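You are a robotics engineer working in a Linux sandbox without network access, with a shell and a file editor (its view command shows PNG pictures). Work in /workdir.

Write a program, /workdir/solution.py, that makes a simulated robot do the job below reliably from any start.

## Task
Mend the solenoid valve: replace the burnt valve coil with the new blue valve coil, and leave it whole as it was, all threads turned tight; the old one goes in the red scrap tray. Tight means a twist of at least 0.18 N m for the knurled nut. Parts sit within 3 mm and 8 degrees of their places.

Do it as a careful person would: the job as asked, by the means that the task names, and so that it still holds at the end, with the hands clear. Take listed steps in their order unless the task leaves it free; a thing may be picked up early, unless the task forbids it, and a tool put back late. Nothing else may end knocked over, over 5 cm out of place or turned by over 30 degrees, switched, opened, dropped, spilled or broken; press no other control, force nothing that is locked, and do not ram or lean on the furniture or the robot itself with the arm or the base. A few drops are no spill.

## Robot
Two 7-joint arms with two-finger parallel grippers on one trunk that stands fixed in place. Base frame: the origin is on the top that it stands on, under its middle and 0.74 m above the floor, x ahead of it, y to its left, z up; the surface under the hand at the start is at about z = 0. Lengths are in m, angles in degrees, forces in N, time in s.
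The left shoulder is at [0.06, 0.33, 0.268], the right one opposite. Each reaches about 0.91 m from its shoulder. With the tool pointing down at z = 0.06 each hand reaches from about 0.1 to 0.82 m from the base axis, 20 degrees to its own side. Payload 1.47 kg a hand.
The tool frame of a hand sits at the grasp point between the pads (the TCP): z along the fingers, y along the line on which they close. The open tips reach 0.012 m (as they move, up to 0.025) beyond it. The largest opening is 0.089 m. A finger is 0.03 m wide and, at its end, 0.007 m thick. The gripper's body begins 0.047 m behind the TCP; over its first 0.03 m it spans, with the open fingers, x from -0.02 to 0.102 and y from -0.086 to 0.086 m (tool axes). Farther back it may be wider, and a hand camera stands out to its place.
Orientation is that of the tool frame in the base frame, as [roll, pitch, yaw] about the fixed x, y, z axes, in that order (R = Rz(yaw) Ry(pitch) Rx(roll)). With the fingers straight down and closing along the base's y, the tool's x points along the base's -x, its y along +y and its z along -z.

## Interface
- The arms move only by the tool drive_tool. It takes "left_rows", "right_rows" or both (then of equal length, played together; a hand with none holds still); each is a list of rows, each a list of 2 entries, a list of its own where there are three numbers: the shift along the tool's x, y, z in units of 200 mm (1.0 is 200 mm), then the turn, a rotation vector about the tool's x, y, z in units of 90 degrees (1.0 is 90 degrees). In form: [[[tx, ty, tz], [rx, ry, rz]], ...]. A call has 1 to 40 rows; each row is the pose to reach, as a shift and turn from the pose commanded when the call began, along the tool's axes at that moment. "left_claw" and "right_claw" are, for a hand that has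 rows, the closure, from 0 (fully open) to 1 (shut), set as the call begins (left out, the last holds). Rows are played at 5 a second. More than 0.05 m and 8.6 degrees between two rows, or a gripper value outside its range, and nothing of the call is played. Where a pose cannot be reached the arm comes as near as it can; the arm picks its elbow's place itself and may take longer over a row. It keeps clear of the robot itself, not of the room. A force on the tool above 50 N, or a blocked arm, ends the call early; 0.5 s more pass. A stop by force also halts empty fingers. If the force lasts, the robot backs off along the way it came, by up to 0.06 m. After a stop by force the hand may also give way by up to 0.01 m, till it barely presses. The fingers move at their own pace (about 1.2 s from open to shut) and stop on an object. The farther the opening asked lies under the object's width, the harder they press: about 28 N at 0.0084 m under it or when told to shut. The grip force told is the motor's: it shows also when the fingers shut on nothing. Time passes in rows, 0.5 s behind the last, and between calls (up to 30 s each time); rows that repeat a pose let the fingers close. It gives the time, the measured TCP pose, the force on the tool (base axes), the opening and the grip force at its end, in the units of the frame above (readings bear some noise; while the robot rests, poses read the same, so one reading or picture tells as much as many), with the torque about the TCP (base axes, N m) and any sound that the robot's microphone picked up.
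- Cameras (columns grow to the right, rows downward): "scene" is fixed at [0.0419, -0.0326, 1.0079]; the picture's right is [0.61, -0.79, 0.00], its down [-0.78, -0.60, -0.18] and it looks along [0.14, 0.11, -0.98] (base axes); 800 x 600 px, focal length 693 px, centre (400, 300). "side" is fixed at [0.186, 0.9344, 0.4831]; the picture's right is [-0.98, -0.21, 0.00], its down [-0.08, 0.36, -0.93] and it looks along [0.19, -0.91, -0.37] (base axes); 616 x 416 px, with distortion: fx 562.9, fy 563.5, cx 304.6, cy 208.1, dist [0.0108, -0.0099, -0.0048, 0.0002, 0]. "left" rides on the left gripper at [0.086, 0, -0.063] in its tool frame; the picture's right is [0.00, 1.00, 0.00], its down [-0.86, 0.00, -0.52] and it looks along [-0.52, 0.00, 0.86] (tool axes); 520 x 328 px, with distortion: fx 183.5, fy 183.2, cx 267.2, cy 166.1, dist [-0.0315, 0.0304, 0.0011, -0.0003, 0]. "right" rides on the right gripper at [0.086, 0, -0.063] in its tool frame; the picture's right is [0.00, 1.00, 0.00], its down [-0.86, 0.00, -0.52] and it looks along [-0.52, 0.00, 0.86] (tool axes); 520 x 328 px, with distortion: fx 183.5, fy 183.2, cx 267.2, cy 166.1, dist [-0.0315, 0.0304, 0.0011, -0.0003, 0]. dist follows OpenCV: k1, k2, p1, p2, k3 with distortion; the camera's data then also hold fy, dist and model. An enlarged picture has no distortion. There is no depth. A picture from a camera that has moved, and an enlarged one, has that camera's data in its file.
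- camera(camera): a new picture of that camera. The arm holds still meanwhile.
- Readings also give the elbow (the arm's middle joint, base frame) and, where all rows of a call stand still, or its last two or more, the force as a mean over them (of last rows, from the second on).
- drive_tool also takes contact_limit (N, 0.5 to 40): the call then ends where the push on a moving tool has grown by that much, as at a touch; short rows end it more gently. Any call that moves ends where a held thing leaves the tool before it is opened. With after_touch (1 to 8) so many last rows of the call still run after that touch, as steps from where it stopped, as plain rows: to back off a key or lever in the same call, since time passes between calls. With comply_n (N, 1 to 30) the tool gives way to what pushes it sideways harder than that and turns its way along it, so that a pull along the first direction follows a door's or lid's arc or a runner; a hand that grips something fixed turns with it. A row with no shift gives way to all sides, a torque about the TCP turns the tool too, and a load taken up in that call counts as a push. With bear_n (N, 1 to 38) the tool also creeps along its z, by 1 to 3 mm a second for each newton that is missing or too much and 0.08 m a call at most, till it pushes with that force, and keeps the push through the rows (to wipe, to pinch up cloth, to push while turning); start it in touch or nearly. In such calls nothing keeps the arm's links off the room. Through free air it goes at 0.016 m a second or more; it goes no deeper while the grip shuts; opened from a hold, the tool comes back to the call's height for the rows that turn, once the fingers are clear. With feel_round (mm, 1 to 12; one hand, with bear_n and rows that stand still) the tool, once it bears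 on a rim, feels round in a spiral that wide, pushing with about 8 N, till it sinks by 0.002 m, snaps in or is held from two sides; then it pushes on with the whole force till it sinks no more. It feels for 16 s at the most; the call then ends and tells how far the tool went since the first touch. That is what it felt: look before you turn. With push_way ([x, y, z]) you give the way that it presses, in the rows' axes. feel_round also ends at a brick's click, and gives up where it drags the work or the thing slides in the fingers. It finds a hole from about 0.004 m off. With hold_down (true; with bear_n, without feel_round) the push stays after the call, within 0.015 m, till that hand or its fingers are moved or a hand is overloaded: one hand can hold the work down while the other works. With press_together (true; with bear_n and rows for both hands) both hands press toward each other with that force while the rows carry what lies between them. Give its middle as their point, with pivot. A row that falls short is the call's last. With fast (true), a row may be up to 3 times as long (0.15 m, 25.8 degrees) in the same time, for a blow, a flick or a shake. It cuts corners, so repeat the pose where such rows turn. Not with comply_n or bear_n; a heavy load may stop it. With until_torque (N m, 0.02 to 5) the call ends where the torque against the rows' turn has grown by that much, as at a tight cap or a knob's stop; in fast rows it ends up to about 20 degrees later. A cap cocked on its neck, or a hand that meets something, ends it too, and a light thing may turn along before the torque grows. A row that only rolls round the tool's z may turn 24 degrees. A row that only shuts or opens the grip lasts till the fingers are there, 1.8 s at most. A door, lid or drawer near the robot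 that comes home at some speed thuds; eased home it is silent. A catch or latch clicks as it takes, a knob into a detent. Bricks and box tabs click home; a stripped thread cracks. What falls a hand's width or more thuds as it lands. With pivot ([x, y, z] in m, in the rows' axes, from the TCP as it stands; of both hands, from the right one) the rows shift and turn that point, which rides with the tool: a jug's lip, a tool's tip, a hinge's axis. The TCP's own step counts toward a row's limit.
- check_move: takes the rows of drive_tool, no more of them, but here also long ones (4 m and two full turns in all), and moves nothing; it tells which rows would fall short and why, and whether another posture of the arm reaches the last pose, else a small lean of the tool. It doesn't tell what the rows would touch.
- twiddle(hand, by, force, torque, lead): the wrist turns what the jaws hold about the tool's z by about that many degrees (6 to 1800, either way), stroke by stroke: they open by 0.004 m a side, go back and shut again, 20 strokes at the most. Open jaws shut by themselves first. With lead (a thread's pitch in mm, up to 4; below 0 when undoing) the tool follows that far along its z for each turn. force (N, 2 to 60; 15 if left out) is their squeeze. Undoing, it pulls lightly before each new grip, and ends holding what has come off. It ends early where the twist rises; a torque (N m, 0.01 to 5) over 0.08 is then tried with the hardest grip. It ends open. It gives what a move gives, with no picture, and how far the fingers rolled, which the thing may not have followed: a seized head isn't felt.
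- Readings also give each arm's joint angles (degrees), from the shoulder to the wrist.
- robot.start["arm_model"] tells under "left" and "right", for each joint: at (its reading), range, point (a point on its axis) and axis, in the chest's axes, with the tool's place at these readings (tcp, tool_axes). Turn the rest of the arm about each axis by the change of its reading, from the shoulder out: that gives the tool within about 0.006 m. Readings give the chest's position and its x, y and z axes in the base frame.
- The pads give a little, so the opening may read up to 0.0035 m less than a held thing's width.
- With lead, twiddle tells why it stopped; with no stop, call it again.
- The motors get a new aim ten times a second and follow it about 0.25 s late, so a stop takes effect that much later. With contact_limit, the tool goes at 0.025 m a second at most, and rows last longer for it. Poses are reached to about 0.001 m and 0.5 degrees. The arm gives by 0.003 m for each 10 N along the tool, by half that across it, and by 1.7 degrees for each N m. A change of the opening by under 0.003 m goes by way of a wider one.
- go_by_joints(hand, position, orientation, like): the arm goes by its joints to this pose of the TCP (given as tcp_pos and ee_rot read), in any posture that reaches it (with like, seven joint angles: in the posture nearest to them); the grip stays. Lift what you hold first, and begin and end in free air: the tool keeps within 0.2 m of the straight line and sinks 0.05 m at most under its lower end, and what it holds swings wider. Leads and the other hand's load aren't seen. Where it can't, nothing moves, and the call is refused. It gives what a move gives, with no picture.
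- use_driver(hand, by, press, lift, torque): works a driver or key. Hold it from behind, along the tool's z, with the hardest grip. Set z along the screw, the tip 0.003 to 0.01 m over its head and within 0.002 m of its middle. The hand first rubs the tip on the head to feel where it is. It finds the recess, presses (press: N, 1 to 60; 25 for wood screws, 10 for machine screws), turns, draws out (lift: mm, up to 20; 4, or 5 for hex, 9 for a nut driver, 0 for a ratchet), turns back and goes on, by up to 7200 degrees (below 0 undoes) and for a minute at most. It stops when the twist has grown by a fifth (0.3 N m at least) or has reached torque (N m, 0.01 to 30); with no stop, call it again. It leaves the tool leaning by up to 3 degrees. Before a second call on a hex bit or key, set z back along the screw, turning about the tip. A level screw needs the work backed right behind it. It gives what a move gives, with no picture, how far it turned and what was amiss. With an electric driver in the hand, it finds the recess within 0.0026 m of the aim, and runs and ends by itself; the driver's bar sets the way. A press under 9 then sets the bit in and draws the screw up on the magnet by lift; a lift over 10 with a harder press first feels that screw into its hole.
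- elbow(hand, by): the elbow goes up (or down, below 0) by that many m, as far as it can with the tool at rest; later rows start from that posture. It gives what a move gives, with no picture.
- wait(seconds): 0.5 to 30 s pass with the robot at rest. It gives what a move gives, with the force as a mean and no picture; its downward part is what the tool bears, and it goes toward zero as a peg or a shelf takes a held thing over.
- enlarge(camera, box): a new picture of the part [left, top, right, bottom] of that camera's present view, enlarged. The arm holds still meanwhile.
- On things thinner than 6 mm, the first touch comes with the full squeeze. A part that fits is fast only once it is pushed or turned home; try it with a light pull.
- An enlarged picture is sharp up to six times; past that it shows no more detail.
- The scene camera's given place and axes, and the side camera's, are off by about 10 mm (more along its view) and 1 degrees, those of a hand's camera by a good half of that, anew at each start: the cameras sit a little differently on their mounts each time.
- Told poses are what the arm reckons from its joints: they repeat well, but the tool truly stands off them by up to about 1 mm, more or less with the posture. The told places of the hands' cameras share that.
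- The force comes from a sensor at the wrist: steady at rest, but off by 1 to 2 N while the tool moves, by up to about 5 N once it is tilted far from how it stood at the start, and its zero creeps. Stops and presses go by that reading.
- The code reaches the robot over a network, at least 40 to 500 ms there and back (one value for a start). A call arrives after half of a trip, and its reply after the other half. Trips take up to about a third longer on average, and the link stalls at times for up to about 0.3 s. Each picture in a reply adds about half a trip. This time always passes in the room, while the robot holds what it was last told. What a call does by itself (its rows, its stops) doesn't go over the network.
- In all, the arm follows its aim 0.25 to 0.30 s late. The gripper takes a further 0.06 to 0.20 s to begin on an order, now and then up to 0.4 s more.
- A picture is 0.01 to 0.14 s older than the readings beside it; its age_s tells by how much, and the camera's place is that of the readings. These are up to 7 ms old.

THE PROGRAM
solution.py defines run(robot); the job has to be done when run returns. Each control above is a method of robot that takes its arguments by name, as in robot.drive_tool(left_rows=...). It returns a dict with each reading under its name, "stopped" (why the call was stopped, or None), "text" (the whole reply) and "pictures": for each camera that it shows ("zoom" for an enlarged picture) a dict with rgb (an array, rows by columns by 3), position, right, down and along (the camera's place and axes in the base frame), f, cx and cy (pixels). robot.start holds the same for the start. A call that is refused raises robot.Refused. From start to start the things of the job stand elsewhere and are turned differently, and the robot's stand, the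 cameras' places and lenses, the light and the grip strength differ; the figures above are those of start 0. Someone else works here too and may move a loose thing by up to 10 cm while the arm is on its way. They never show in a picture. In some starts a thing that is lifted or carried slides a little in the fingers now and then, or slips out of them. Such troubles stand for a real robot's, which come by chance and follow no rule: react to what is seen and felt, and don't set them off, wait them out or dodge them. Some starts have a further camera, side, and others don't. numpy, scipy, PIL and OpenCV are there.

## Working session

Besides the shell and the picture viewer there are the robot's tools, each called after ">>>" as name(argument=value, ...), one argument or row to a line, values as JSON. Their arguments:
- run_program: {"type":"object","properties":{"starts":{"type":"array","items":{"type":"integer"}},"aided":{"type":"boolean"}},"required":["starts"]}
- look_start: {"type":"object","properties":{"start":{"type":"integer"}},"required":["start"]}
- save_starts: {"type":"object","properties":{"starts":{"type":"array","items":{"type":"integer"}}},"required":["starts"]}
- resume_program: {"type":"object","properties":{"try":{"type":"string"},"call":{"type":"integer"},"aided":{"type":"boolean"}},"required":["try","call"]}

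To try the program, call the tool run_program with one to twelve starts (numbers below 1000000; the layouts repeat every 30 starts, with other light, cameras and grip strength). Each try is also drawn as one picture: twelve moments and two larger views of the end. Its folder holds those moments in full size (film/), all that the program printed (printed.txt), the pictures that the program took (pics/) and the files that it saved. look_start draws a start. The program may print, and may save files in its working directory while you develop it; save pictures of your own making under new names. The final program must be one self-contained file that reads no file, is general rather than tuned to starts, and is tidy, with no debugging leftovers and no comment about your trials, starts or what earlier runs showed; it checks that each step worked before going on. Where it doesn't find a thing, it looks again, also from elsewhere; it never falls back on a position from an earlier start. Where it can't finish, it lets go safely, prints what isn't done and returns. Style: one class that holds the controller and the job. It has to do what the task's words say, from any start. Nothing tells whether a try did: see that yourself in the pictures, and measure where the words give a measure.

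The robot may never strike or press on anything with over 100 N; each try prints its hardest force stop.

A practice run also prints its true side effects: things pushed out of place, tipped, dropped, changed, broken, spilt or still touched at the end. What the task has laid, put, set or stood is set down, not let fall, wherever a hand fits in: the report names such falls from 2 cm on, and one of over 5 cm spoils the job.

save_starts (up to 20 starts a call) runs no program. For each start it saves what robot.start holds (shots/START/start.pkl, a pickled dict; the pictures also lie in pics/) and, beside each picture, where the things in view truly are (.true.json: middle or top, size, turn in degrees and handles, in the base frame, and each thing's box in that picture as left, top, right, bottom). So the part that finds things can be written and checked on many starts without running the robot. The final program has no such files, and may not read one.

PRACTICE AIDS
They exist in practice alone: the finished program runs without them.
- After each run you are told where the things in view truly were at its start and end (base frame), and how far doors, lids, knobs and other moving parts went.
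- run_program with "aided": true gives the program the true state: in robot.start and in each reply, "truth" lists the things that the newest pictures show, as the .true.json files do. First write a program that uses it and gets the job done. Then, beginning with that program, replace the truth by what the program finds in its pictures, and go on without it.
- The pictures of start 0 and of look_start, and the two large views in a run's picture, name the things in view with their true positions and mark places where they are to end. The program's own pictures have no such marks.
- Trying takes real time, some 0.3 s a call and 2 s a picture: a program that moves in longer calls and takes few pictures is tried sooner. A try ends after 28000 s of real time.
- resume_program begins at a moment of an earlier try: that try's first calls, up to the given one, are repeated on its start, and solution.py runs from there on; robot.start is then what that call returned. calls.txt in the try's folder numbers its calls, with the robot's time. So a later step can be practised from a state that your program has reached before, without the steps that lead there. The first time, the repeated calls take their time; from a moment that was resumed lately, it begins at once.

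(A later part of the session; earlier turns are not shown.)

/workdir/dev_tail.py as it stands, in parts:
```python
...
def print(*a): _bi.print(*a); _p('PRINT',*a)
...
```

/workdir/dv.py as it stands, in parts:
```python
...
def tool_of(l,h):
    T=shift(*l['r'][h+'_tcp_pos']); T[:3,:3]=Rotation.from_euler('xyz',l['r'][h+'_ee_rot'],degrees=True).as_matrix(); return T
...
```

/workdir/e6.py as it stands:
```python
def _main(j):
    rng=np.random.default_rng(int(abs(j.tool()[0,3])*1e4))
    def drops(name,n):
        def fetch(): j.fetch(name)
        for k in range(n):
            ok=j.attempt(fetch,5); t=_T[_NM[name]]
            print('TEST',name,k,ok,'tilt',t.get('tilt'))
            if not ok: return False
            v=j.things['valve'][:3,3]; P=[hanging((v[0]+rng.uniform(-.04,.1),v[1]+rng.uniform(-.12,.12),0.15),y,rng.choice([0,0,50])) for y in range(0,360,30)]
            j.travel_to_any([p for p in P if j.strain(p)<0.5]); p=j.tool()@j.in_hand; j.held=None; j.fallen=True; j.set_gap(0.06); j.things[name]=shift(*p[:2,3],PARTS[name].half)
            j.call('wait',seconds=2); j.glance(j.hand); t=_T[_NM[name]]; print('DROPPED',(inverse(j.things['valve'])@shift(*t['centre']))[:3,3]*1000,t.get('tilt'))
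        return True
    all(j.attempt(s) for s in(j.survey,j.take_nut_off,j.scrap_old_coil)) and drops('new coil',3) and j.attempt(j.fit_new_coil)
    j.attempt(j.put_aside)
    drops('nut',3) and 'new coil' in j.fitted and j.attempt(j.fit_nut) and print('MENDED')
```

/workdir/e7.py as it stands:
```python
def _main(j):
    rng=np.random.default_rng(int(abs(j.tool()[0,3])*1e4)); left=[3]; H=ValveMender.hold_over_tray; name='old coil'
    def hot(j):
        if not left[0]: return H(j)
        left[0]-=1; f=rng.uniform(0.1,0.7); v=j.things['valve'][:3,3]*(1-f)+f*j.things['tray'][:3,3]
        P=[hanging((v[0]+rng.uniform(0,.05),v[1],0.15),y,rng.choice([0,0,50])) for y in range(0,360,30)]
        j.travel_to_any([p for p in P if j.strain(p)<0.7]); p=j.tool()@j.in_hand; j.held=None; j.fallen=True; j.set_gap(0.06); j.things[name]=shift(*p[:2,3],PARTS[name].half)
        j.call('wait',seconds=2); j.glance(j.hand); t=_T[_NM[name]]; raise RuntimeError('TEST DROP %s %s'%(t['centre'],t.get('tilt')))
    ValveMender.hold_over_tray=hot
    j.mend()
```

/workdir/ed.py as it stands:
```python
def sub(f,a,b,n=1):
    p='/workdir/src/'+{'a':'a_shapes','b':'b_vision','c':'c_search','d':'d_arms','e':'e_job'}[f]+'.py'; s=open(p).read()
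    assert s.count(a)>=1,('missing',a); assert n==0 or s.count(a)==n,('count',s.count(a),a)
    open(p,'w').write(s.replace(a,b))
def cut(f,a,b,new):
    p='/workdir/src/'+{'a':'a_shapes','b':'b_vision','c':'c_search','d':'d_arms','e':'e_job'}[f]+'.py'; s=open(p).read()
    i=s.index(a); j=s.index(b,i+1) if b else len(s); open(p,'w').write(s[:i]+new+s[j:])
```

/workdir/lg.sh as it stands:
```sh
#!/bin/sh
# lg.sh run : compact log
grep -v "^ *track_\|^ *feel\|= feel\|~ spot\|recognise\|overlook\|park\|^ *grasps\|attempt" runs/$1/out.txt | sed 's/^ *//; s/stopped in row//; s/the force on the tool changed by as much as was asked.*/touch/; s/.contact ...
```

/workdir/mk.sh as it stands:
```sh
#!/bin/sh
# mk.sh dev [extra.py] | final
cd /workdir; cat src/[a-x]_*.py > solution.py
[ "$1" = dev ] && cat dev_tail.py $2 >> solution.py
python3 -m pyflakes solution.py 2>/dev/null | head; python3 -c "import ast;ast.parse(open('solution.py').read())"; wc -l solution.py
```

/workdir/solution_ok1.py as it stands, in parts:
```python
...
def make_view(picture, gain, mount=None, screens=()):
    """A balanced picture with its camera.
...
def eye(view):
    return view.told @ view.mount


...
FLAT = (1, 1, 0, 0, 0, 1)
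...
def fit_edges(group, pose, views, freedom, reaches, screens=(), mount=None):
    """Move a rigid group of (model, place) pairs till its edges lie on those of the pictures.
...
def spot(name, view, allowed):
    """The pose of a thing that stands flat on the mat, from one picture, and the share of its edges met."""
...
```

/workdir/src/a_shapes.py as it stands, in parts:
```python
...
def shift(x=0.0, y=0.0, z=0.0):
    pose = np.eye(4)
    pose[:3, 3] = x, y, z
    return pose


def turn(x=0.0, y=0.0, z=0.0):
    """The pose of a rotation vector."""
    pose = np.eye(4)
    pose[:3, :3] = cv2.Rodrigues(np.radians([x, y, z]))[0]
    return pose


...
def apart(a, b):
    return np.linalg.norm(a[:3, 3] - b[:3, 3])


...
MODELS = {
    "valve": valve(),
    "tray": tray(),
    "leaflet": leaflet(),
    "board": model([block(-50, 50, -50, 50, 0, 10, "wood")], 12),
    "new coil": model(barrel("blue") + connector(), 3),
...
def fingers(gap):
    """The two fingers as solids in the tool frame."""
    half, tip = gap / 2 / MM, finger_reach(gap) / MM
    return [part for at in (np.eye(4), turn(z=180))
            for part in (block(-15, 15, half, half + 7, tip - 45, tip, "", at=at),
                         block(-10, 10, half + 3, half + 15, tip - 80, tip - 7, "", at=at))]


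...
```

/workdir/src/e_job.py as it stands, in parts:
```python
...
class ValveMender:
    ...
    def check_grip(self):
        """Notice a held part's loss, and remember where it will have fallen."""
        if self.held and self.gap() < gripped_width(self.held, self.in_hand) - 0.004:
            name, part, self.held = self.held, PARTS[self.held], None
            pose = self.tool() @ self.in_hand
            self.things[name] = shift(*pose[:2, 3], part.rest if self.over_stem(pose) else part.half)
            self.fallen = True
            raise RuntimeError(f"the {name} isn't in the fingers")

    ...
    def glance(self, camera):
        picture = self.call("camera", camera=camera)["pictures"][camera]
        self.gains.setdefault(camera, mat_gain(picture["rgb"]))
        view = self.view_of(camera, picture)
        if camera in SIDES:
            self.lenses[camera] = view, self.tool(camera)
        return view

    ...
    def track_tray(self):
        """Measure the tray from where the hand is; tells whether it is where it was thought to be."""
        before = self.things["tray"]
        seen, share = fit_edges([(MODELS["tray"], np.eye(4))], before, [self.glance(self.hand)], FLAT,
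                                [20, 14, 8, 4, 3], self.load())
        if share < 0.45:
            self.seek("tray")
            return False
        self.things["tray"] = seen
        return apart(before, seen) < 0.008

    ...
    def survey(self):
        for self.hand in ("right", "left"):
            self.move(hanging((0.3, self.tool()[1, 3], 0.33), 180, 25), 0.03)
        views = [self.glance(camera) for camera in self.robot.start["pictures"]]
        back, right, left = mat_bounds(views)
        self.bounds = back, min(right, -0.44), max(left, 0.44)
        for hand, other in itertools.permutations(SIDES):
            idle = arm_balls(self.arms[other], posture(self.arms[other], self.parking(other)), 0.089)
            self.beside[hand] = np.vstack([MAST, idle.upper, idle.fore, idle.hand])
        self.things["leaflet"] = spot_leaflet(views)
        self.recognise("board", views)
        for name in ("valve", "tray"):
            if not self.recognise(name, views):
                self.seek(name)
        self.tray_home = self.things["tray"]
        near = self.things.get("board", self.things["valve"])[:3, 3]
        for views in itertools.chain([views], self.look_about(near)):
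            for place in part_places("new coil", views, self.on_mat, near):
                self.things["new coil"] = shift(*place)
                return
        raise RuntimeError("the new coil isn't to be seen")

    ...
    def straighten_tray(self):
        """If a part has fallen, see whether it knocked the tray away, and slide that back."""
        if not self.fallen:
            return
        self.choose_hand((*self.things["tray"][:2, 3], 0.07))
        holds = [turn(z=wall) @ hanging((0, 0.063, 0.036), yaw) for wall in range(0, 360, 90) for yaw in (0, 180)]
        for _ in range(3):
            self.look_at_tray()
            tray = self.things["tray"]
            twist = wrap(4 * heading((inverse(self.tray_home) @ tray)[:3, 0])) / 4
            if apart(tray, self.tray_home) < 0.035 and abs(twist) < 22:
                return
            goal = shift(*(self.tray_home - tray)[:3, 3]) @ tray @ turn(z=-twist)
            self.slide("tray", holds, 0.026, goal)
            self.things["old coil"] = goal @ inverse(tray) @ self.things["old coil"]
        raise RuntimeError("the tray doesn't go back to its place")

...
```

```bash
cd /workdir && cat > t31.py <<'E'
from dv import *
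C=pickle.load(open('trayset.pkl','rb')); rng=np.random.default_rng(1)
R=[]
for r,i,l in C:
    c=l['cam']; v=make_view(l['pic'],l['gain'],l['mounts'].get(c),[(fingers(l['r'][c+'_finger_gap']),tool_of(l,c))])
    t=l['T']['red scrap tray']; true=shift(*t['centre'][:2])@turn(z=t['yaw'])
    load=[(MODELS[l['held']].solids,tool_of(l,c)@l['in_hand'])] if l['held'] else []
    g=[(MODELS['tray'],np.eye(4))]
    p0,s0=fit_edges(g,true,[v],FLAT,[20,14,8,4,3],load)
    t0=time.time(); sp,ss=spot('tray',v,lambda v,p:np.linalg.norm(p-true[:3,3],axis=1)<0.25); dt=time.time()-t0
    if sp is not None: p1,s1=fit_edges(g,sp,[v],FLAT,[20,14,8,4,3],load)
    else: p1,s1=shift(9),0
    F=[]
    for k in range(12):
        a=t['yaw']+90*rng.integers(4)+rng.normal()*15; d=rng.uniform(.03,.1)
        p,s=fit_edges(g,shift(*turn(z=a)[:3,0]*d)@true,[v],FLAT,[20,14,8,4,3],load)
        if apart(p,true)>0.01: F.append(s)
    print(r,i,'z%.0f'%(tool_of(l,c)[2,3]*1000),'true %.2f e%.0f'%(s0,apart(p0,true)*1000),'spot %.2f e%.0f'%(s1,apart(p1,true)*1000),'false max %.2f'%max(F,default=0),'BAD' if apart(p1,true)>0.01 or max(F,default=0)>s1 else '')
E
python3 t31.py
```

```text
017_start101 35 z66 true 0.87 e2 spot 0.87 e2 false max 0.38 
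017_start102 35 z66 true 1.00 e1 spot 1.00 e1 false max 0.63 
017_start107 35 z65 true 0.91 e1 spot 0.91 e1 false max 0.35 
017_start110 35 z65 true 1.00 e1 spot 1.00 e1 false max 0.52 
017_start112 35 z64 true 0.88 e3 spot 0.88 e3 false max 0.68 
017_start112 36 z64 true 0.88 e2 spot 0.88 e2 false max 0.69 
017_start93 35 z65 true 0.83 e0 spot 0.76 e0 false max 0.38 
017_start96 35 z66 true 0.96 e1 spot 0.96 e1 false max 0.44 
017_start96 36 z65 true 0.93 e1 spot 0.93 e1 false max 0.60 
017_start97 35 z65 true 0.91 e1 spot 0.91 e1 false max 0.65 
017_start97 36 z66 true 0.80 e1 spot 0.80 e1 false max 0.57 
017_start98 35 z66 true 0.93 e2 spot 0.93 e2 false max 0.51 
018_start100 35 z65 true 0.79 e1 spot 0.79 e1 false max 0.60 
018_start104 35 z64 true 0.71 e1 spot 0.71 e1 false max 0.43 
018_start104 36 z64 true 0.77 e1 spot 0.78 e1 false max 0.57 
018_start105 35 z66 true 1.00 e2 spot 1.00 e2 false max 0.38 
018_start106 35 z66 true 0.89 e2 spot 0.89 e2 false max 0.69 
018_start106 36 z65 true 0.96 e2 spot 0.96 e2 false max 0.45 
018_start109 35 z66 true 0.76 e3 spot 0.74 e4 false max 0.47 
018_start109 36 z66 true 0.89 e3 spot 0.89 e3 false max 0.55 
018_start113 35 z66 true 0.98 e1 spot 0.98 e1 false max 0.54 
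018_start113 36 z66 true 1.00 e2 spot 1.00 e2 false max 0.49 
018_start114 35 z66 true 0.72 e2 spot 0.71 e2 false max 0.44 
018_start115 39 z67 true 0.96 e1 spot 0.96 e1 false max 0.49 
018_start118 35 z64 true 0.87 e1 spot 0.87 e1 false max 0.47 
018_start90 35 z65 true 0.84 e1 spot 0.86 e1 false max 0.49 
018_start95 35 z66 true 0.98 e1 spot 0.98 e1 false max 0.41 
018_start99 35 z65 true 0.90 e1 spot 0.90 e1 false max 0.53 
018_start99 36 z65 true 0.94 e1 spot 0.94 e1 false max 0.55 
021_start61 35 z66 true 1.00 e1 spot 1.00 e1 false max 0.53 
021_start63 34 z65 true 0.82 e1 spot 0.82 e1 false max 0.40 
021_start63 35 z66 true 0.91 e1 spot 0.91 e1 false max 0.45 
021_start64 35 z66 true 0.88 e2 spot 0.90 e2 false max 0.45 
021_start64 36 z66 true 0.83 e4 spot 0.83 e4 false max 0.38 
021_start65 35 z64 true 0.89 e1 spot 0.87 e1 false max 0.47 
021_start70 35 z65 true 0.76 e2 spot 0.76 e2 false max 0.46 
021_start73 35 z65 true 0.96 e1 spot 0.96 e1 false max 0.44 
021_start73 36 z65 true 0.88 e1 spot 0.88 e1 false max 0.51 
021_start75 35 z67 true 1.00 e1 spot 1.00 e1 false max 0.48 
021_start86 35 z65 true 0.74 e1 spot 0.74 e1 false max 0.43 
023_start121 35 z66 true 1.00 e1 spot 1.00 e1 false max 0.37 
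023_start131 35 z65 true 0.82 e2 spot 0.82 e2 false max 0.50 
023_start131 36 z65 true 0.87 e2 spot 0.87 e2 false max 0.42 
025_start69 77 z76 true 0.94 e1 spot 0.94 e1 false max 0.50 
025_start69 78 z76 true 0.76 e1 spot 0.76 e1 false max 0.62 
025_start72 84 z76 true 0.88 e1 spot 0.88 e1 false max 0.50 
025_start72 86 z75 true 1.00 e1 spot 0.40 e4 false max 0.51 BAD
025_start76 66 z69 true 0.60 e1 spot 0.60 e1 false max 0.53 
025_start76 68 z69 true 0.93 e2 spot 0.93 e2 false max 0.57 
025_start77 82 z85 true 1.00 e2 spot 1.00 e2 false max 0.47 
025_start80 66 z69 true 1.00 e1 spot 0.98 e1 false max 0.46 
025_start80 67 z68 true 0.94 e1 spot 0.94 e1 false max 0.38 
025_start83 65 z81 true 0.90 e0 spot 0.90 e0 false max 0.48 
025_start83 67 z81 true 0.87 e1 spot 0.87 e1 false max 0.51 
026_start66 10 z300 true 1.00 e1 spot 1.00 e1 false max 0.57 
026_start66 11 z300 true 1.00 e1 spot 1.00 e1 false max 0.63 
026_start66 16 z300 true 1.00 e1 spot 1.00 e1 false max 0.58 
026_start66 17 z300 true 1.00 e0 spot 1.00 e0 false max 0.44 
026_start66 22 z300 true 1.00 e1 spot 1.00 e1 false max 0.51 
026_start66 28 z300 true 1.00 e1 spot 1.00 e1 false max 0.59 
026_start66 29 z300 true 1.00 e1 spot 1.00 e1 false max 0.56 
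026_start66 32 z67 true 0.96 e2 spot 0.96 e2 false max 0.43 
026_start66 35 z300 true 0.90 e1 spot 0.90 e1 false max 0.50 
026_start66 36 z300 true 0.90 e1 spot 0.90 e1 false max 0.40 
```

```bash
cd /workdir && python3 - <<'E'
from ed import *
sub('e','''        before = self.things["tray"]
        seen, share = fit_edges([(MODELS["tray"], np.eye(4))], before, [self.glance(self.hand)], FLAT,
                                [20, 14, 8, 4, 3], self.load())
        if share < 0.45:
''','''        before, view = self.things["tray"], self.glance(self.hand)
        fits = [fit_edges([(MODELS["tray"], np.eye(4))], guess, [view], FLAT, [20, 14, 8, 4, 3], self.load())
                for guess in (before, spot("tray", view, self.on_mat)[0]) if guess is not None]
        seen, share = max(fits, key=lambda fit: fit[1])
        if share < 0.45:
''')
sub('e','''            self.fallen = True
''','''            if not self.fallen:
                self.fallen, self.tray_home = True, self.things["tray"]
''')
sub('e','''        self.tray_home = self.things["tray"]
        near =''','''        near =''')
E
sed -i "s/j.fallen=True; j.set_gap/j.tray_home=j.tray_home if j.fallen else j.things['tray']; j.fallen=True; j.set_gap/" e6.py e7.py
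python3 mkres.py 025_start84 45 left scrap_old_coil fit_new_coil fit_nut straighten_tray clear_hands && ./mk.sh dev res.py
```

```text
1765 solution.py
```

>>> resume_program(
  try="025_start84",
  call=118,
  aided=true,
)

```text
start 84: the program ran to its end; ended at 865 s after 220 calls; force stops 0; side effects: none; picture: runs/027_start84/film.png
truly, at the start (base frame, m): solenoid valve middle [0.294, 0.053, 0.049], turned -126.0 degrees; blue valve coil middle [0.272, 0.197, 0.019], turned 177.0 degrees; knurled nut middle [0.294, 0.053, 0.095], turned -126.0 degrees; burnt valve coil middle [0.291, 0.056, 0.069], turned -126.0 degrees; red scrap tray top [0.253, -0.153, 0.004], turned 112.0 degrees; valve leaflet middle [0.499, 0.057, 0.133], turned -93.0 degrees; red scrap tray middle [0.253, -0.153, 0.015], turned -68.0 degrees; spares board middle [0.232, 0.318, 0.005], turned -112.0 degrees
truly, at the end (base frame, m): solenoid valve middle [0.261, 0.054, 0.049], turned -129.0 degrees; blue valve coil middle [0.258, 0.057, 0.069], turned -130.0 degrees; knurled nut middle [0.261, 0.054, 0.095], turned 24.0 degrees; burnt valve coil middle [0.237, -0.18, 0.022], turned -120.0 degrees; red scrap tray top [0.253, -0.153, 0.004], turned 112.0 degrees; spares board middle [0.232, 0.318, 0.005], turned -112.0 degrees
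scrap_old_coil: the old coil can't be reached
scrap_old_coil: the old coil has moved
OK True
```

```bash
cd /workdir && ./lg.sh 027_start84 | grep -v "^> go_by\|REFUSED" | head -100
```

```text
scrap_old_coil #0 #1 #2
put_aside
choose_hand (0.3044,-0.08955,0.14) (0.246,-0.168,0.07)
= choose_hand None left
find old coil
> l {c0.0} t350 <305.0 -89.2 150.1 y29.8 l0.1v> g88.8
inspect old coil [304.4 -89.6  19. ]
~ fit_part old coil (<280.8 -97.3 15.7 y-175.0 l5.7>,0) TRUE [381, 50, 21] y3 t90 #5
~ part_places old coil ([ 317.8 -115.7   20. ],[368.1  51.6  20. ]) TRUE [381, 50, 21] y3 t90 #6
inspect old coil [ 317.8 -115.7   20. ]
~ fit_part old coil (<285.8 -90.0 19.8 y64.5 l23.6v>,0) TRUE [381, 50, 21] y3 t90 #9
inspect old coil [368.1  51.6  20. ]
~ fit_part old coil (<383.5 49.5 20.2 y-64.2 l90.1>,0.8437) TRUE [381, 50, 21] y3 t90 #12
= inspect <383.5 49.5 20.2 y-64.2 l90.1> 
= find <383.5 49.5 20.2 y-64.2 l90.1> 
grip old coil <383.5 49.5 20.2 y-64.2 l90.1> .
= grasps () 
make_room old coil <383.5 49.5 20.2 y-64.2 l90.1>
slide valve (<0.0 0.0 85.0 y-105.0 l0.0v>,<0.0 0.0 85.0 y-90.0 l0.0v>,<0.0 0.0 85.0 y-75.0 l0.0v>,..6) 0.06 <260.2 54.9 -0.5 y-126.1 l0.1>
> l {c0.33} t414 <328.1 51.8 109.9 y179.9 l0.2v> g60.0
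> l {6.0} t422 <292.6 53.2 84.4 y-51.1 l0.1v> g60.0
> l {c1.0} t424 <293.2 53.5 84.2 y-51.0 l0.1v> g14.1
> l {25.0} t427 <261.6 54.6 84.4 y-51.1 l0.1v> g13.6
> l {c0.33} t428 <260.6 55.6 84.1 y-51.2 l0.2v> g59.5
> l  t430 <260.4 54.9 134.7 y-51.2 l0.2v> g59.5
~ fe valve (<260.4 53.7 -0.5 y-129.4 l0.1>,0.9604) TRUE [262, 54, 49] y-129 t0 #13 #14
~ fe valve (<260.4 53.8 -0.7 y-129.5 l0.1>,0.9648) TRUE [262, 54, 49] y-129 t0
balk the old coil can't be reached
PRINT scrap_old_coil: the old coil can't be reached
> wait l {'seconds': 1.0} t432 <260.4 54.9 134.5 y-51.2 l0.2v> g59.5 q [48, -17, 6, 151, 2, 46, 1]
retreat
> l  t433 <260.7 55.2 147.5 y-51.2 l0.2v> g59.5
scrap_old_coil
put_aside
choose_hand (0.3835,0.04947,0.14) (0.246,-0.168,0.07)
calibrate
seek_valve
seek valve
~ fe valve (<261.8 54.0 0.0 y-129.4 l0.0>,0.9647) TRUE [262, 54, 49] y-129 t0 #22 #23
~ fe valve (<261.7 54.0 0.0 y-129.5 l0.1>,0.9618) TRUE [262, 54, 49] y-129 t0
= calibrate None mount [ 4.54 -5.01  4.08] [ 0.02 -0.35 -0.06]
= choose_hand None right
find old coil
inspect old coil [383.5  49.5  20.2]
~ fit_part old coil (<384.8 49.5 20.5 y-64.6 l89.9>,0.8471) TRUE [381, 50, 21] y3 t90 #26
= inspect <384.8 49.5 20.5 y-64.6 l89.9> 
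= find <384.8 49.5 20.5 y-64.6 l89.9> 
grip old coil <384.8 49.5 20.5 y-64.6 l89.9> .
= grasps (<380.0 47.0 40.3 y95.0 l24.6v>,<380.3 44.8 41.7 y97.1 l29.9v>,<379.8 46.7 40.8 y-81.3 l35.4v>,..7) 
> r {c0.32} t481 <362.2 37.1 85.6 y94.9 l24.5v> g60.0
recheck old coil <384.8 49.5 20.5 y-64.6 l89.9>
~ fe old coil (<384.3 49.5 20.5 y-64.6 l89.9>,0.9467) TRUE [381, 50, 21] y3 t90 #27
= recheck <384.3 49.5 20.5 y-64.6 l89.9> 
> r {6.0} t483 <378.6 47.0 40.7 y94.9 l24.5v> g60.0
> r {c1.0} t485 <378.9 46.8 40.9 y94.9 l25.0v> g43.5
= grip None in_hand <-1.5 -2.4 21.0 y44.8 l80.1> pitch 99.9
lift
> r  t487 <378.9 46.8 65.1 y94.9 l24.9v> g43.5
~ fit_held old coil (<388.8 49.6 44.7 y-64.2 l89.6>,0.9291) TRUE [386, 50, 46] y3 t90 #28
= track_held True in_hand <-1.7 1.3 22.8 y45.6 l80.3> pitch 99.7
hold_over_tray
hold_over ([ 246. -168.    4.]) 9.3
~ fe tray (<253.0 -153.0 0.0 y21.5 l0.0>,0.8302) TRUE [253, -153, 15] y-68 t0 #29
~ fe tray (<253.0 -153.0 0.0 y21.5 l0.0>,0.8302) TRUE [253, -153, 15] y-68 t0
= track_tray False 
hold_over ([ 253. -153.    4.]) 9.3
~ fe tray (<253.6 -152.7 0.0 y21.6 l0.0>,0.8462) TRUE [253, -153, 15] y-68 t0 #30
~ fe tray (<253.6 -152.7 0.0 y-68.4 l0.0>,0.8462) TRUE [253, -153, 15] y-68 t0
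= track_tray True 
set_down 0.004
~ fit_held old coil (<252.9 -153.3 54.0 y16.2 l90.7>,0.9645) TRUE [251, -155, 56] y61 t91 #31
= track_held True in_hand <-1.7 1.3 22.8 y46.1 l80.2> pitch 99.8
> r {3.0} t499 <254.5 -155.2 47.6 y150.2 l9.2v> g43.5 STOP  17: touch
> r {3.0} t500 <254.4 -155.3 47.8 y150.2 l9.1v> g43.5 STOP  3: touch
release
> r {c0.33} t501 <254.2 -155.4 47.6 y150.2 l9.2v> g59.2
> r  t503 <259.1 -158.7 87.2 y150.2 l9.1v> g59.2
recheck old coil <253.4 -153.2 25.1 y16.2 l90.7>
~ fe old coil (<252.2 -150.7 25.1 y16.2 l90.7>,0.1446) TRUE [237, -180, 22] y-120 t90 #32
PRINT scrap_old_coil: the old coil has moved
> wait r {'seconds': 1.0} t504 <259.1 -158.7 87.2 y150.2 l9.2v> g59.2 q [37, -24, -1, 166, 12, 43, -124]
retreat
> r  t507 <259.7 -158.9 149.8 y150.2 l9.1v> g59.2
scrap_old_coil
put_aside
choose_hand (0.2534,-0.1532,0.14) (0.2536,-0.1527,0.07)
= choose_hand None right
find old coil
> r {c0.0} t509 <259.7 -158.8 149.6 y150.2 l9.2v> g88.8
inspect old coil [ 253.4 -153.2   25.1]
~ fit_part old coil (<238.5 -177.3 24.6 y-56.2 l90.0>,0.9432) TRUE [237, -180, 22] y-120 t90 #35
= inspect <238.5 -177.3 24.6 y-56.2 l90.0> 
look_at_tray
~ fe tray (<251.9 -153.3 0.0 y21.6 l0.0>,1) TRUE [253, -153, 15] y-68 t0 #36
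~ fe tray (<251.9 -153.3 0.0 y-68.4 l0.0>,1) TRUE [253, -153, 15] y-68 t0
= track_tray True 
= find <238.5 -177.3 24.6 y-56.2 l90.0> 
fit_new_coil
fetch new coil
put_aside
```

View /workdir/runs/027_start84/film.png

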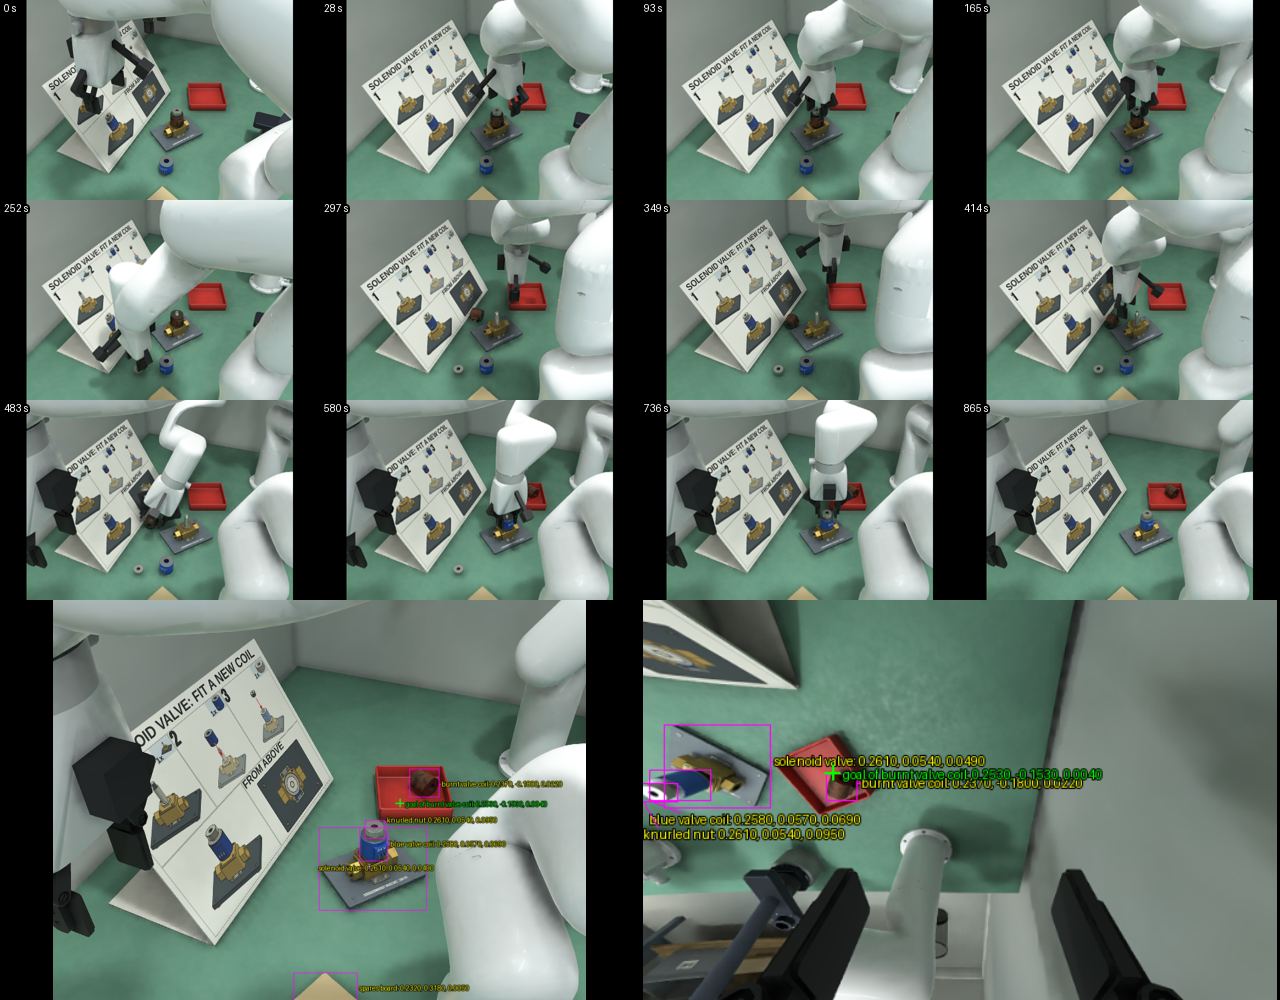

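```bash
cd /workdir && python3 mkres.py 021_start65 146 left fit_nut straighten_tray clear_hands && ./mk.sh dev res.py; sed -n 444,448p runs/021_start65/calls.txt; python3 - <<'E'
import pickle
l=pickle.load(open('/workdir/runs/021_start65/log.pkl','rb'))[146]; print(l['cam'],l['tag'],l['held'],list(l['fitted']),list(l['things']))
E
```

```text
1765 solution.py
444 1055.6 s go_by_joints
445 1055.8 s enlarge
446 1061.9 s wait
447 1063.7 s drive_tool
448 1066.2 s go_by_joints
left fetch/find/inspect None ['new coil'] ['leaflet', 'board', 'valve', 'tray', 'old coil', 'nut']
```

>>> resume_program(
  try="021_start65",
  call=446,
  aided=true,
)

```text
start 65: the program ran to its end; ended at 1527 s after 197 calls; force stops 0; side effects: none; picture: runs/028_start65/film.png
truly, at the start (base frame, m): solenoid valve middle [0.34, 0.129, 0.049], turned -96.0 degrees; blue valve coil middle [0.225, 0.037, 0.019], turned -167.0 degrees; knurled nut middle [0.34, 0.129, 0.095], turned -96.0 degrees; burnt valve coil middle [0.336, 0.129, 0.069], turned -96.0 degrees; red scrap tray top [0.276, -0.146, 0.004], turned 73.0 degrees; valve leaflet middle [0.548, 0.145, 0.133], turned -95.0 degrees; spares board middle [0.268, 0.313, 0.005], turned -83.0 degrees; red scrap tray middle [0.276, -0.146, 0.015], turned -107.0 degrees
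truly, at the end (base frame, m): solenoid valve middle [0.311, 0.131, 0.049], turned -97.0 degrees; blue valve coil middle [0.307, 0.132, 0.069], turned -96.0 degrees; knurled nut middle [0.311, 0.131, 0.095], turned -21.0 degrees; burnt valve coil middle [0.275, -0.095, 0.023], turned -95.0 degrees; red scrap tray top [0.28, -0.139, 0.004], turned 71.0 degrees; spares board middle [0.268, 0.313, 0.005], turned -83.0 degrees; red scrap tray middle [0.28, -0.139, 0.015], turned -109.0 degrees
fit_nut: the nut can't be reached
fit_nut: there is no way to where the hand is needed
fit_nut: a move fell short: out of reach
OK True
```

```bash
cd /workdir && ./lg.sh 028_start65 | grep -v "REFUSED" | head -130
```

```text
fit_nut #0 #1 #2
fetch nut
put_aside
choose_hand (0.4217,0.1092,0.05) (0.3384,0.1292,0.12)
= choose_hand None left
find nut
inspect nut [421.7 109.2  15. ]
> go_by l  t1064 <419.8 109.2 135.2 y-20.1 l24.9v> g88.4 q [30, -12, 0, 156, -22, 12, 31]
> go_by l  t1068 <401.7 74.2 135.1 y-120.0 l0.1v> g88.4 q [39, -1, -2, 134, 0, 46, -83]
> go_by l  t1069 <401.8 74.2 105.2 y-120.0 l0.1v> g88.4 q [39, 3, -2, 136, 0, 41, -83]
> go_by l  t1070 <402.1 74.1 135.9 y-120.0 l0.1v> g88.4 q [38, -1, -2, 134, 0, 46, -83] #3
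> go_by l  t1076 <415.0 148.7 135.2 y100.0 l0.0v> g88.4 q [24, -6, 3, 140, 0, 46, 127]
> go_by l  t1077 <414.6 148.7 104.7 y99.9 l0.0v> g88.4 q [24, -2, 3, 142, 0, 40, 127]
> go_by l  t1080 <420.0 109.6 113.9 y-20.0 l24.8v> g88.4 q [28, -8, 1, 156, -28, 7, 36] #4
~ fit_part nut (<438.2 121.7 7.6 y-46.6 l1.0>,0.971) TRUE [438, 121, 8] y73 t0 #5
= inspect <438.2 121.7 7.6 y-46.6 l1.0> 
= find <438.2 121.7 7.6 y-46.6 l1.0> 
grip nut <438.2 121.7 7.6 y-46.6 l1.0> .
= grasps () 
make_room nut <438.2 121.7 7.6 y-46.6 l1.0>
slide valve (<0.0 0.0 85.0 y-105.0 l0.0v>,<0.0 0.0 85.0 y-90.0 l0.0v>,<0.0 0.0 85.0 y-75.0 l0.0v>,..6) 0.06 <306.6 132.0 -0.3 y-95.8 l0.0>
> l {c0.33} t1088 <420.1 109.7 113.9 y-20.1 l24.9v> g59.5
> go_by l  t1089 <420.0 109.6 135.3 y-20.0 l24.9v> g59.5 q [31, -12, -1, 156, -22, 12, 31]
> go_by l  t1091 <338.1 128.8 134.7 y-20.7 l0.1v> g59.5 q [37, -17, -1, 151, 0, 46, 16]
> l {6.0} t1094 <338.2 129.3 85.1 y-20.6 l0.1v> g59.5
> l {c1.0} t1095 <338.2 129.5 85.3 y-20.6 l0.0v> g40.1
> l {25.0} t1098 <309.5 131.8 85.9 y-20.5 l0.4v> g40.1
> l {c0.33} t1099 <309.4 131.9 85.5 y-20.5 l0.4v> g59.5
> l  t1101 <306.0 131.9 134.7 y-21.0 l0.2v> g59.5
~ fe valve (<310.4 131.1 -0.3 y-96.8 l0.0>,0.9873) TRUE [311, 131, 49] y-97 t0 #6 #7
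~ fe valve (<310.4 131.1 -0.3 y-96.9 l0.0>,0.9717) TRUE [311, 131, 49] y-97 t0
balk the nut can't be reached
PRINT fit_nut: the nut can't be reached
> wait l {'seconds': 1.0} t1103 <306.2 131.7 135.0 y-21.0 l0.2v> g59.5 q [37, -22, 2, 155, 1, 47, 17]
retreat
> l  t1105 <306.8 131.8 147.4 y-21.0 l0.2v> g59.5
fit_nut
fetch nut
put_aside
choose_hand (0.4382,0.1217,0.05) (0.3104,0.1311,0.12)
> go_by l  t1107 <349.8 449.7 360.7 y-0.0 l0.1v> g59.5 q [-22, -31, 0, 124, 0, 88, -22]
calibrate
> go_by r  t1109 <309.6 132.2 299.7 y59.9 l0.4v> g88.7 q [60, 9, 2, 94, -1, 77, 2]
seek_valve
seek valve
> go_by r  t1112 <344.0 172.8 149.9 y59.9 l0.0v> g88.7 q [58, 25, 3, 97, -1, 58, 2] #8
> go_by r  t1116 <299.2 152.5 150.0 y-140.0 l0.3v> g88.7 q [60, 18, 3, 108, -1, 55, -156] #9 #10
> go_by r  t1123 <337.8 153.1 150.4 y-40.1 l0.0v> g88.7 q [61, 21, -1, 103, 0, 56, 100] #11 #12
> go_by r  t1128 <318.3 129.7 149.6 y140.1 l0.1v> g88.7 q [58, 16, 3, 111, -1, 54, -79] #13 #14
~ fe valve (<310.6 130.9 0.0 y-96.7 l0.0>,0.9524) TRUE [311, 131, 49] y-97 t0 #15 #16
~ fe valve (<310.5 130.8 0.0 y-96.6 l0.2>,0.9494) TRUE [311, 131, 49] y-97 t0
= calibrate None mount [-3.28 10.77  2.74] [ 1.2  -0.5  -0.77]
= choose_hand None right
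find nut
inspect nut [438.2 121.7   7.6]
> go_by r  t1132 <417.0 156.2 134.5 y119.9 l0.1v> g88.7 q [54, 31, -1, 91, 0, 59, -66]
> go_by r  t1134 <417.4 155.9 98.3 y120.0 l0.1v> g88.7 q [52, 33, 2, 93, -1, 54, -66]
> go_by r  t1136 <417.8 155.6 170.8 y119.9 l0.1v> g88.7 q [52, 28, 3, 88, -2, 63, -65] #17
> go_by r  t1141 <422.6 32.6 169.7 y-100.1 l0.2v> g88.7 q [48, 11, -3, 113, 1, 56, 145]
> go_by r  t1142 <422.8 32.9 147.8 y-100.1 l0.2v> g88.7 q [48, 13, -3, 114, 1, 52, 145]
> go_by r  t1146 <436.2 121.4 134.9 y20.0 l25.0v> g88.7 q [49, 18, 3, 118, -32, 27, 59] #18
> go_by r  t1147 <436.7 121.1 105.7 y19.8 l24.9v> g88.7 q [50, 21, 1, 118, -36, 23, 62]
~ fit_part nut (<437.6 120.9 8.6 y17.2 l1.0>,0.9472) TRUE [438, 121, 8] y73 t0 #19
= inspect <437.6 120.9 8.6 y17.2 l1.0> 
= find <437.6 120.9 8.6 y17.2 l1.0> 
grip nut <437.6 120.9 8.6 y17.2 l1.0> .
= grasps (<430.5 125.0 35.1 y152.2 l1.0v>,<430.7 124.9 35.1 y152.2 l0.7v>,<429.9 118.9 34.2 y-162.8 l1.0v>,..8) 
> go_by r  t1155 <436.7 120.8 170.8 y19.8 l25.0v> g88.7 q [52, 14, 1, 117, -27, 31, 54]
> go_by r  t1159 <430.4 125.3 169.7 y152.1 l0.9v> g88.7 q [49, 26, 3, 92, -2, 63, -100]
> go_by r  t1160 <430.7 125.3 84.9 y152.0 l0.9v> g88.7 q [51, 32, 0, 97, 0, 52, -101]
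> r {c0.56} t1162 <430.8 125.5 85.4 y152.0 l0.9v> g38.8
recheck nut <437.6 120.9 8.6 y17.2 l1.0>
~ fe nut (<438.1 121.1 8.6 y17.2 l1.0>,0.9756) TRUE [438, 121, 8] y73 t0 #20
= recheck <438.1 121.1 8.6 y17.2 l1.0> 
> r {6.0} t1165 <430.5 125.3 34.8 y152.5 l1.3v> g38.4
> r {c1.0} t1166 <430.5 125.2 34.7 y152.5 l1.3v> g27.5
= grip None in_hand <-8.3 0.2 26.3 y135.3 l0.3v> pitch -0.3
lift
> r  t1168 <430.5 125.4 59.4 y152.5 l1.3v> g27.5
~ fit_held nut (<439.1 120.6 32.6 y17.2 l0.9>,0.9756) TRUE [439, 121, 32] y73 t0 #21
= track_held True in_hand <-9.4 0.2 27.0 y135.3 l1.6v> pitch -0.3
put_aside
hold_over ([180.  130.8   0. ],[180.  150.8   0. ],[160.  150.8   0. ],..6) -0.2834
> go_by r  t1170 <431.2 125.8 170.1 y152.5 l1.3v> g27.5 q [50, 26, 2, 92, -2, 63, -100]
> go_by r  t1174 <184.5 138.8 170.2 y60.1 l0.3v> g27.5 q [73, 7, 2, 119, 0, 55, 15]
> go_by r  t1175 <184.4 138.7 64.0 y60.2 l0.4v> g27.5 q [72, 17, 3, 124, -1, 39, 16]
set_down 0
~ fit_held nut (<179.5 131.0 37.4 y-75.1 l0.4>,0.9756) TRUE [181, 132, 37] y-19 t1 #22
= track_held True in_hand <-8.9 -0.4 26.6 y135.3 l0.6v> pitch -0.4
> r {3.0} t1179 <184.8 139.5 35.1 y60.2 l0.4v> g27.5 STOP  17: touch
> r {3.0} t1180 <184.7 139.3 35.1 y60.2 l0.4v> g27.5 STOP  2: touch
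release
> r {c0.51} t1182 <184.7 139.3 35.1 y60.2 l0.4v> g43.5
> r  t1184 <185.1 139.5 75.0 y60.2 l0.4v> g43.5
choose_hand (0.1798,0.1316,0.05) (0.3105,0.1308,0.12)
= choose_hand None right
find nut
> r {c0.0} t1186 <185.0 139.7 75.2 y60.2 l0.4v> g88.4
inspect nut [179.8 131.6   8.5]
> go_by r  t1187 <210.6 157.9 98.4 y39.8 l0.2v> g88.4 q [72, 17, 1, 118, 0, 45, 33]
> go_by r  t1193 <159.5 97.0 98.5 y-119.9 l0.1v> g88.4 q [71, 6, 6, 134, -1, 41, -163] #23
> go_by r  t1196 <182.0 130.6 106.4 y140.0 l25.1v> g88.4 q [64, 8, 4, 132, 39, 38, -103] #24
~ fit_part nut (<180.5 131.6 8.8 y-19.9 l1.0>,0.9512) TRUE [181, 132, 8] y-19 t0 #25
= inspect <180.5 131.6 8.8 y-19.9 l1.0> 
= find <180.5 131.6 8.8 y-19.9 l1.0> 
grip nut <180.5 131.6 8.8 y-19.9 l1.0> .
= grasps (<180.5 131.6 29.3 y130.1 l0.1v>,<180.4 131.6 29.3 y115.1 l0.4v>,<180.5 131.7 29.3 y145.1 l0.2v>,..129) 
> go_by r  t1204 <180.7 131.9 78.8 y130.0 l0.2v> g88.4 q [77, 14, -2, 126, 0, 40, -55]
> r {c0.56} t1206 <180.7 131.9 78.9 y130.0 l0.2v> g39.1
recheck nut <180.5 131.6 8.8 y-19.9 l1.0>
~ fe nut (<180.3 131.6 8.8 y-19.9 l1.0>,0.9881) TRUE [181, 132, 8] y-19 t0 #26
= recheck <180.3 131.6 8.8 y-19.9 l1.0> 
> r {6.0} t1209 <180.2 131.6 29.4 y130.0 l0.2v> g39.1
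> r {c1.0} t1210 <180.0 131.6 29.6 y130.0 l0.2v> g27.5
= grip None in_hand <-0.0 0.1 20.6 y149.9 l0.9v> pitch 0.9
lift
> r  t1212 <180.1 131.1 54.9 y130.0 l0.3v> g27.5
~ fit_held nut (<181.4 129.9 32.5 y-19.9 l2.1>,0.9878) TRUE [181, 132, 33] y-18 t0 #27
= track_held True in_hand <-1.7 0.1 22.4 y149.9 l2.1v> pitch 2.0
slide_on
hold_over_stem
balk there is no way to where the hand is needed
PRINT fit_nut: there is no way to where the hand is needed
> wait r {'seconds': 1.0} t1220 <180.2 130.9 54.6 y130.0 l0.2v> g27.5 q [76, 17, -1, 127, 0, 36, -55]
retreat
> r  t1224 <180.7 131.6 141.1 y130.0 l0.2v> g27.5
PRINT fit_nut: a move fell short: out of reach
fit_nut
fetch nut
put_aside
```

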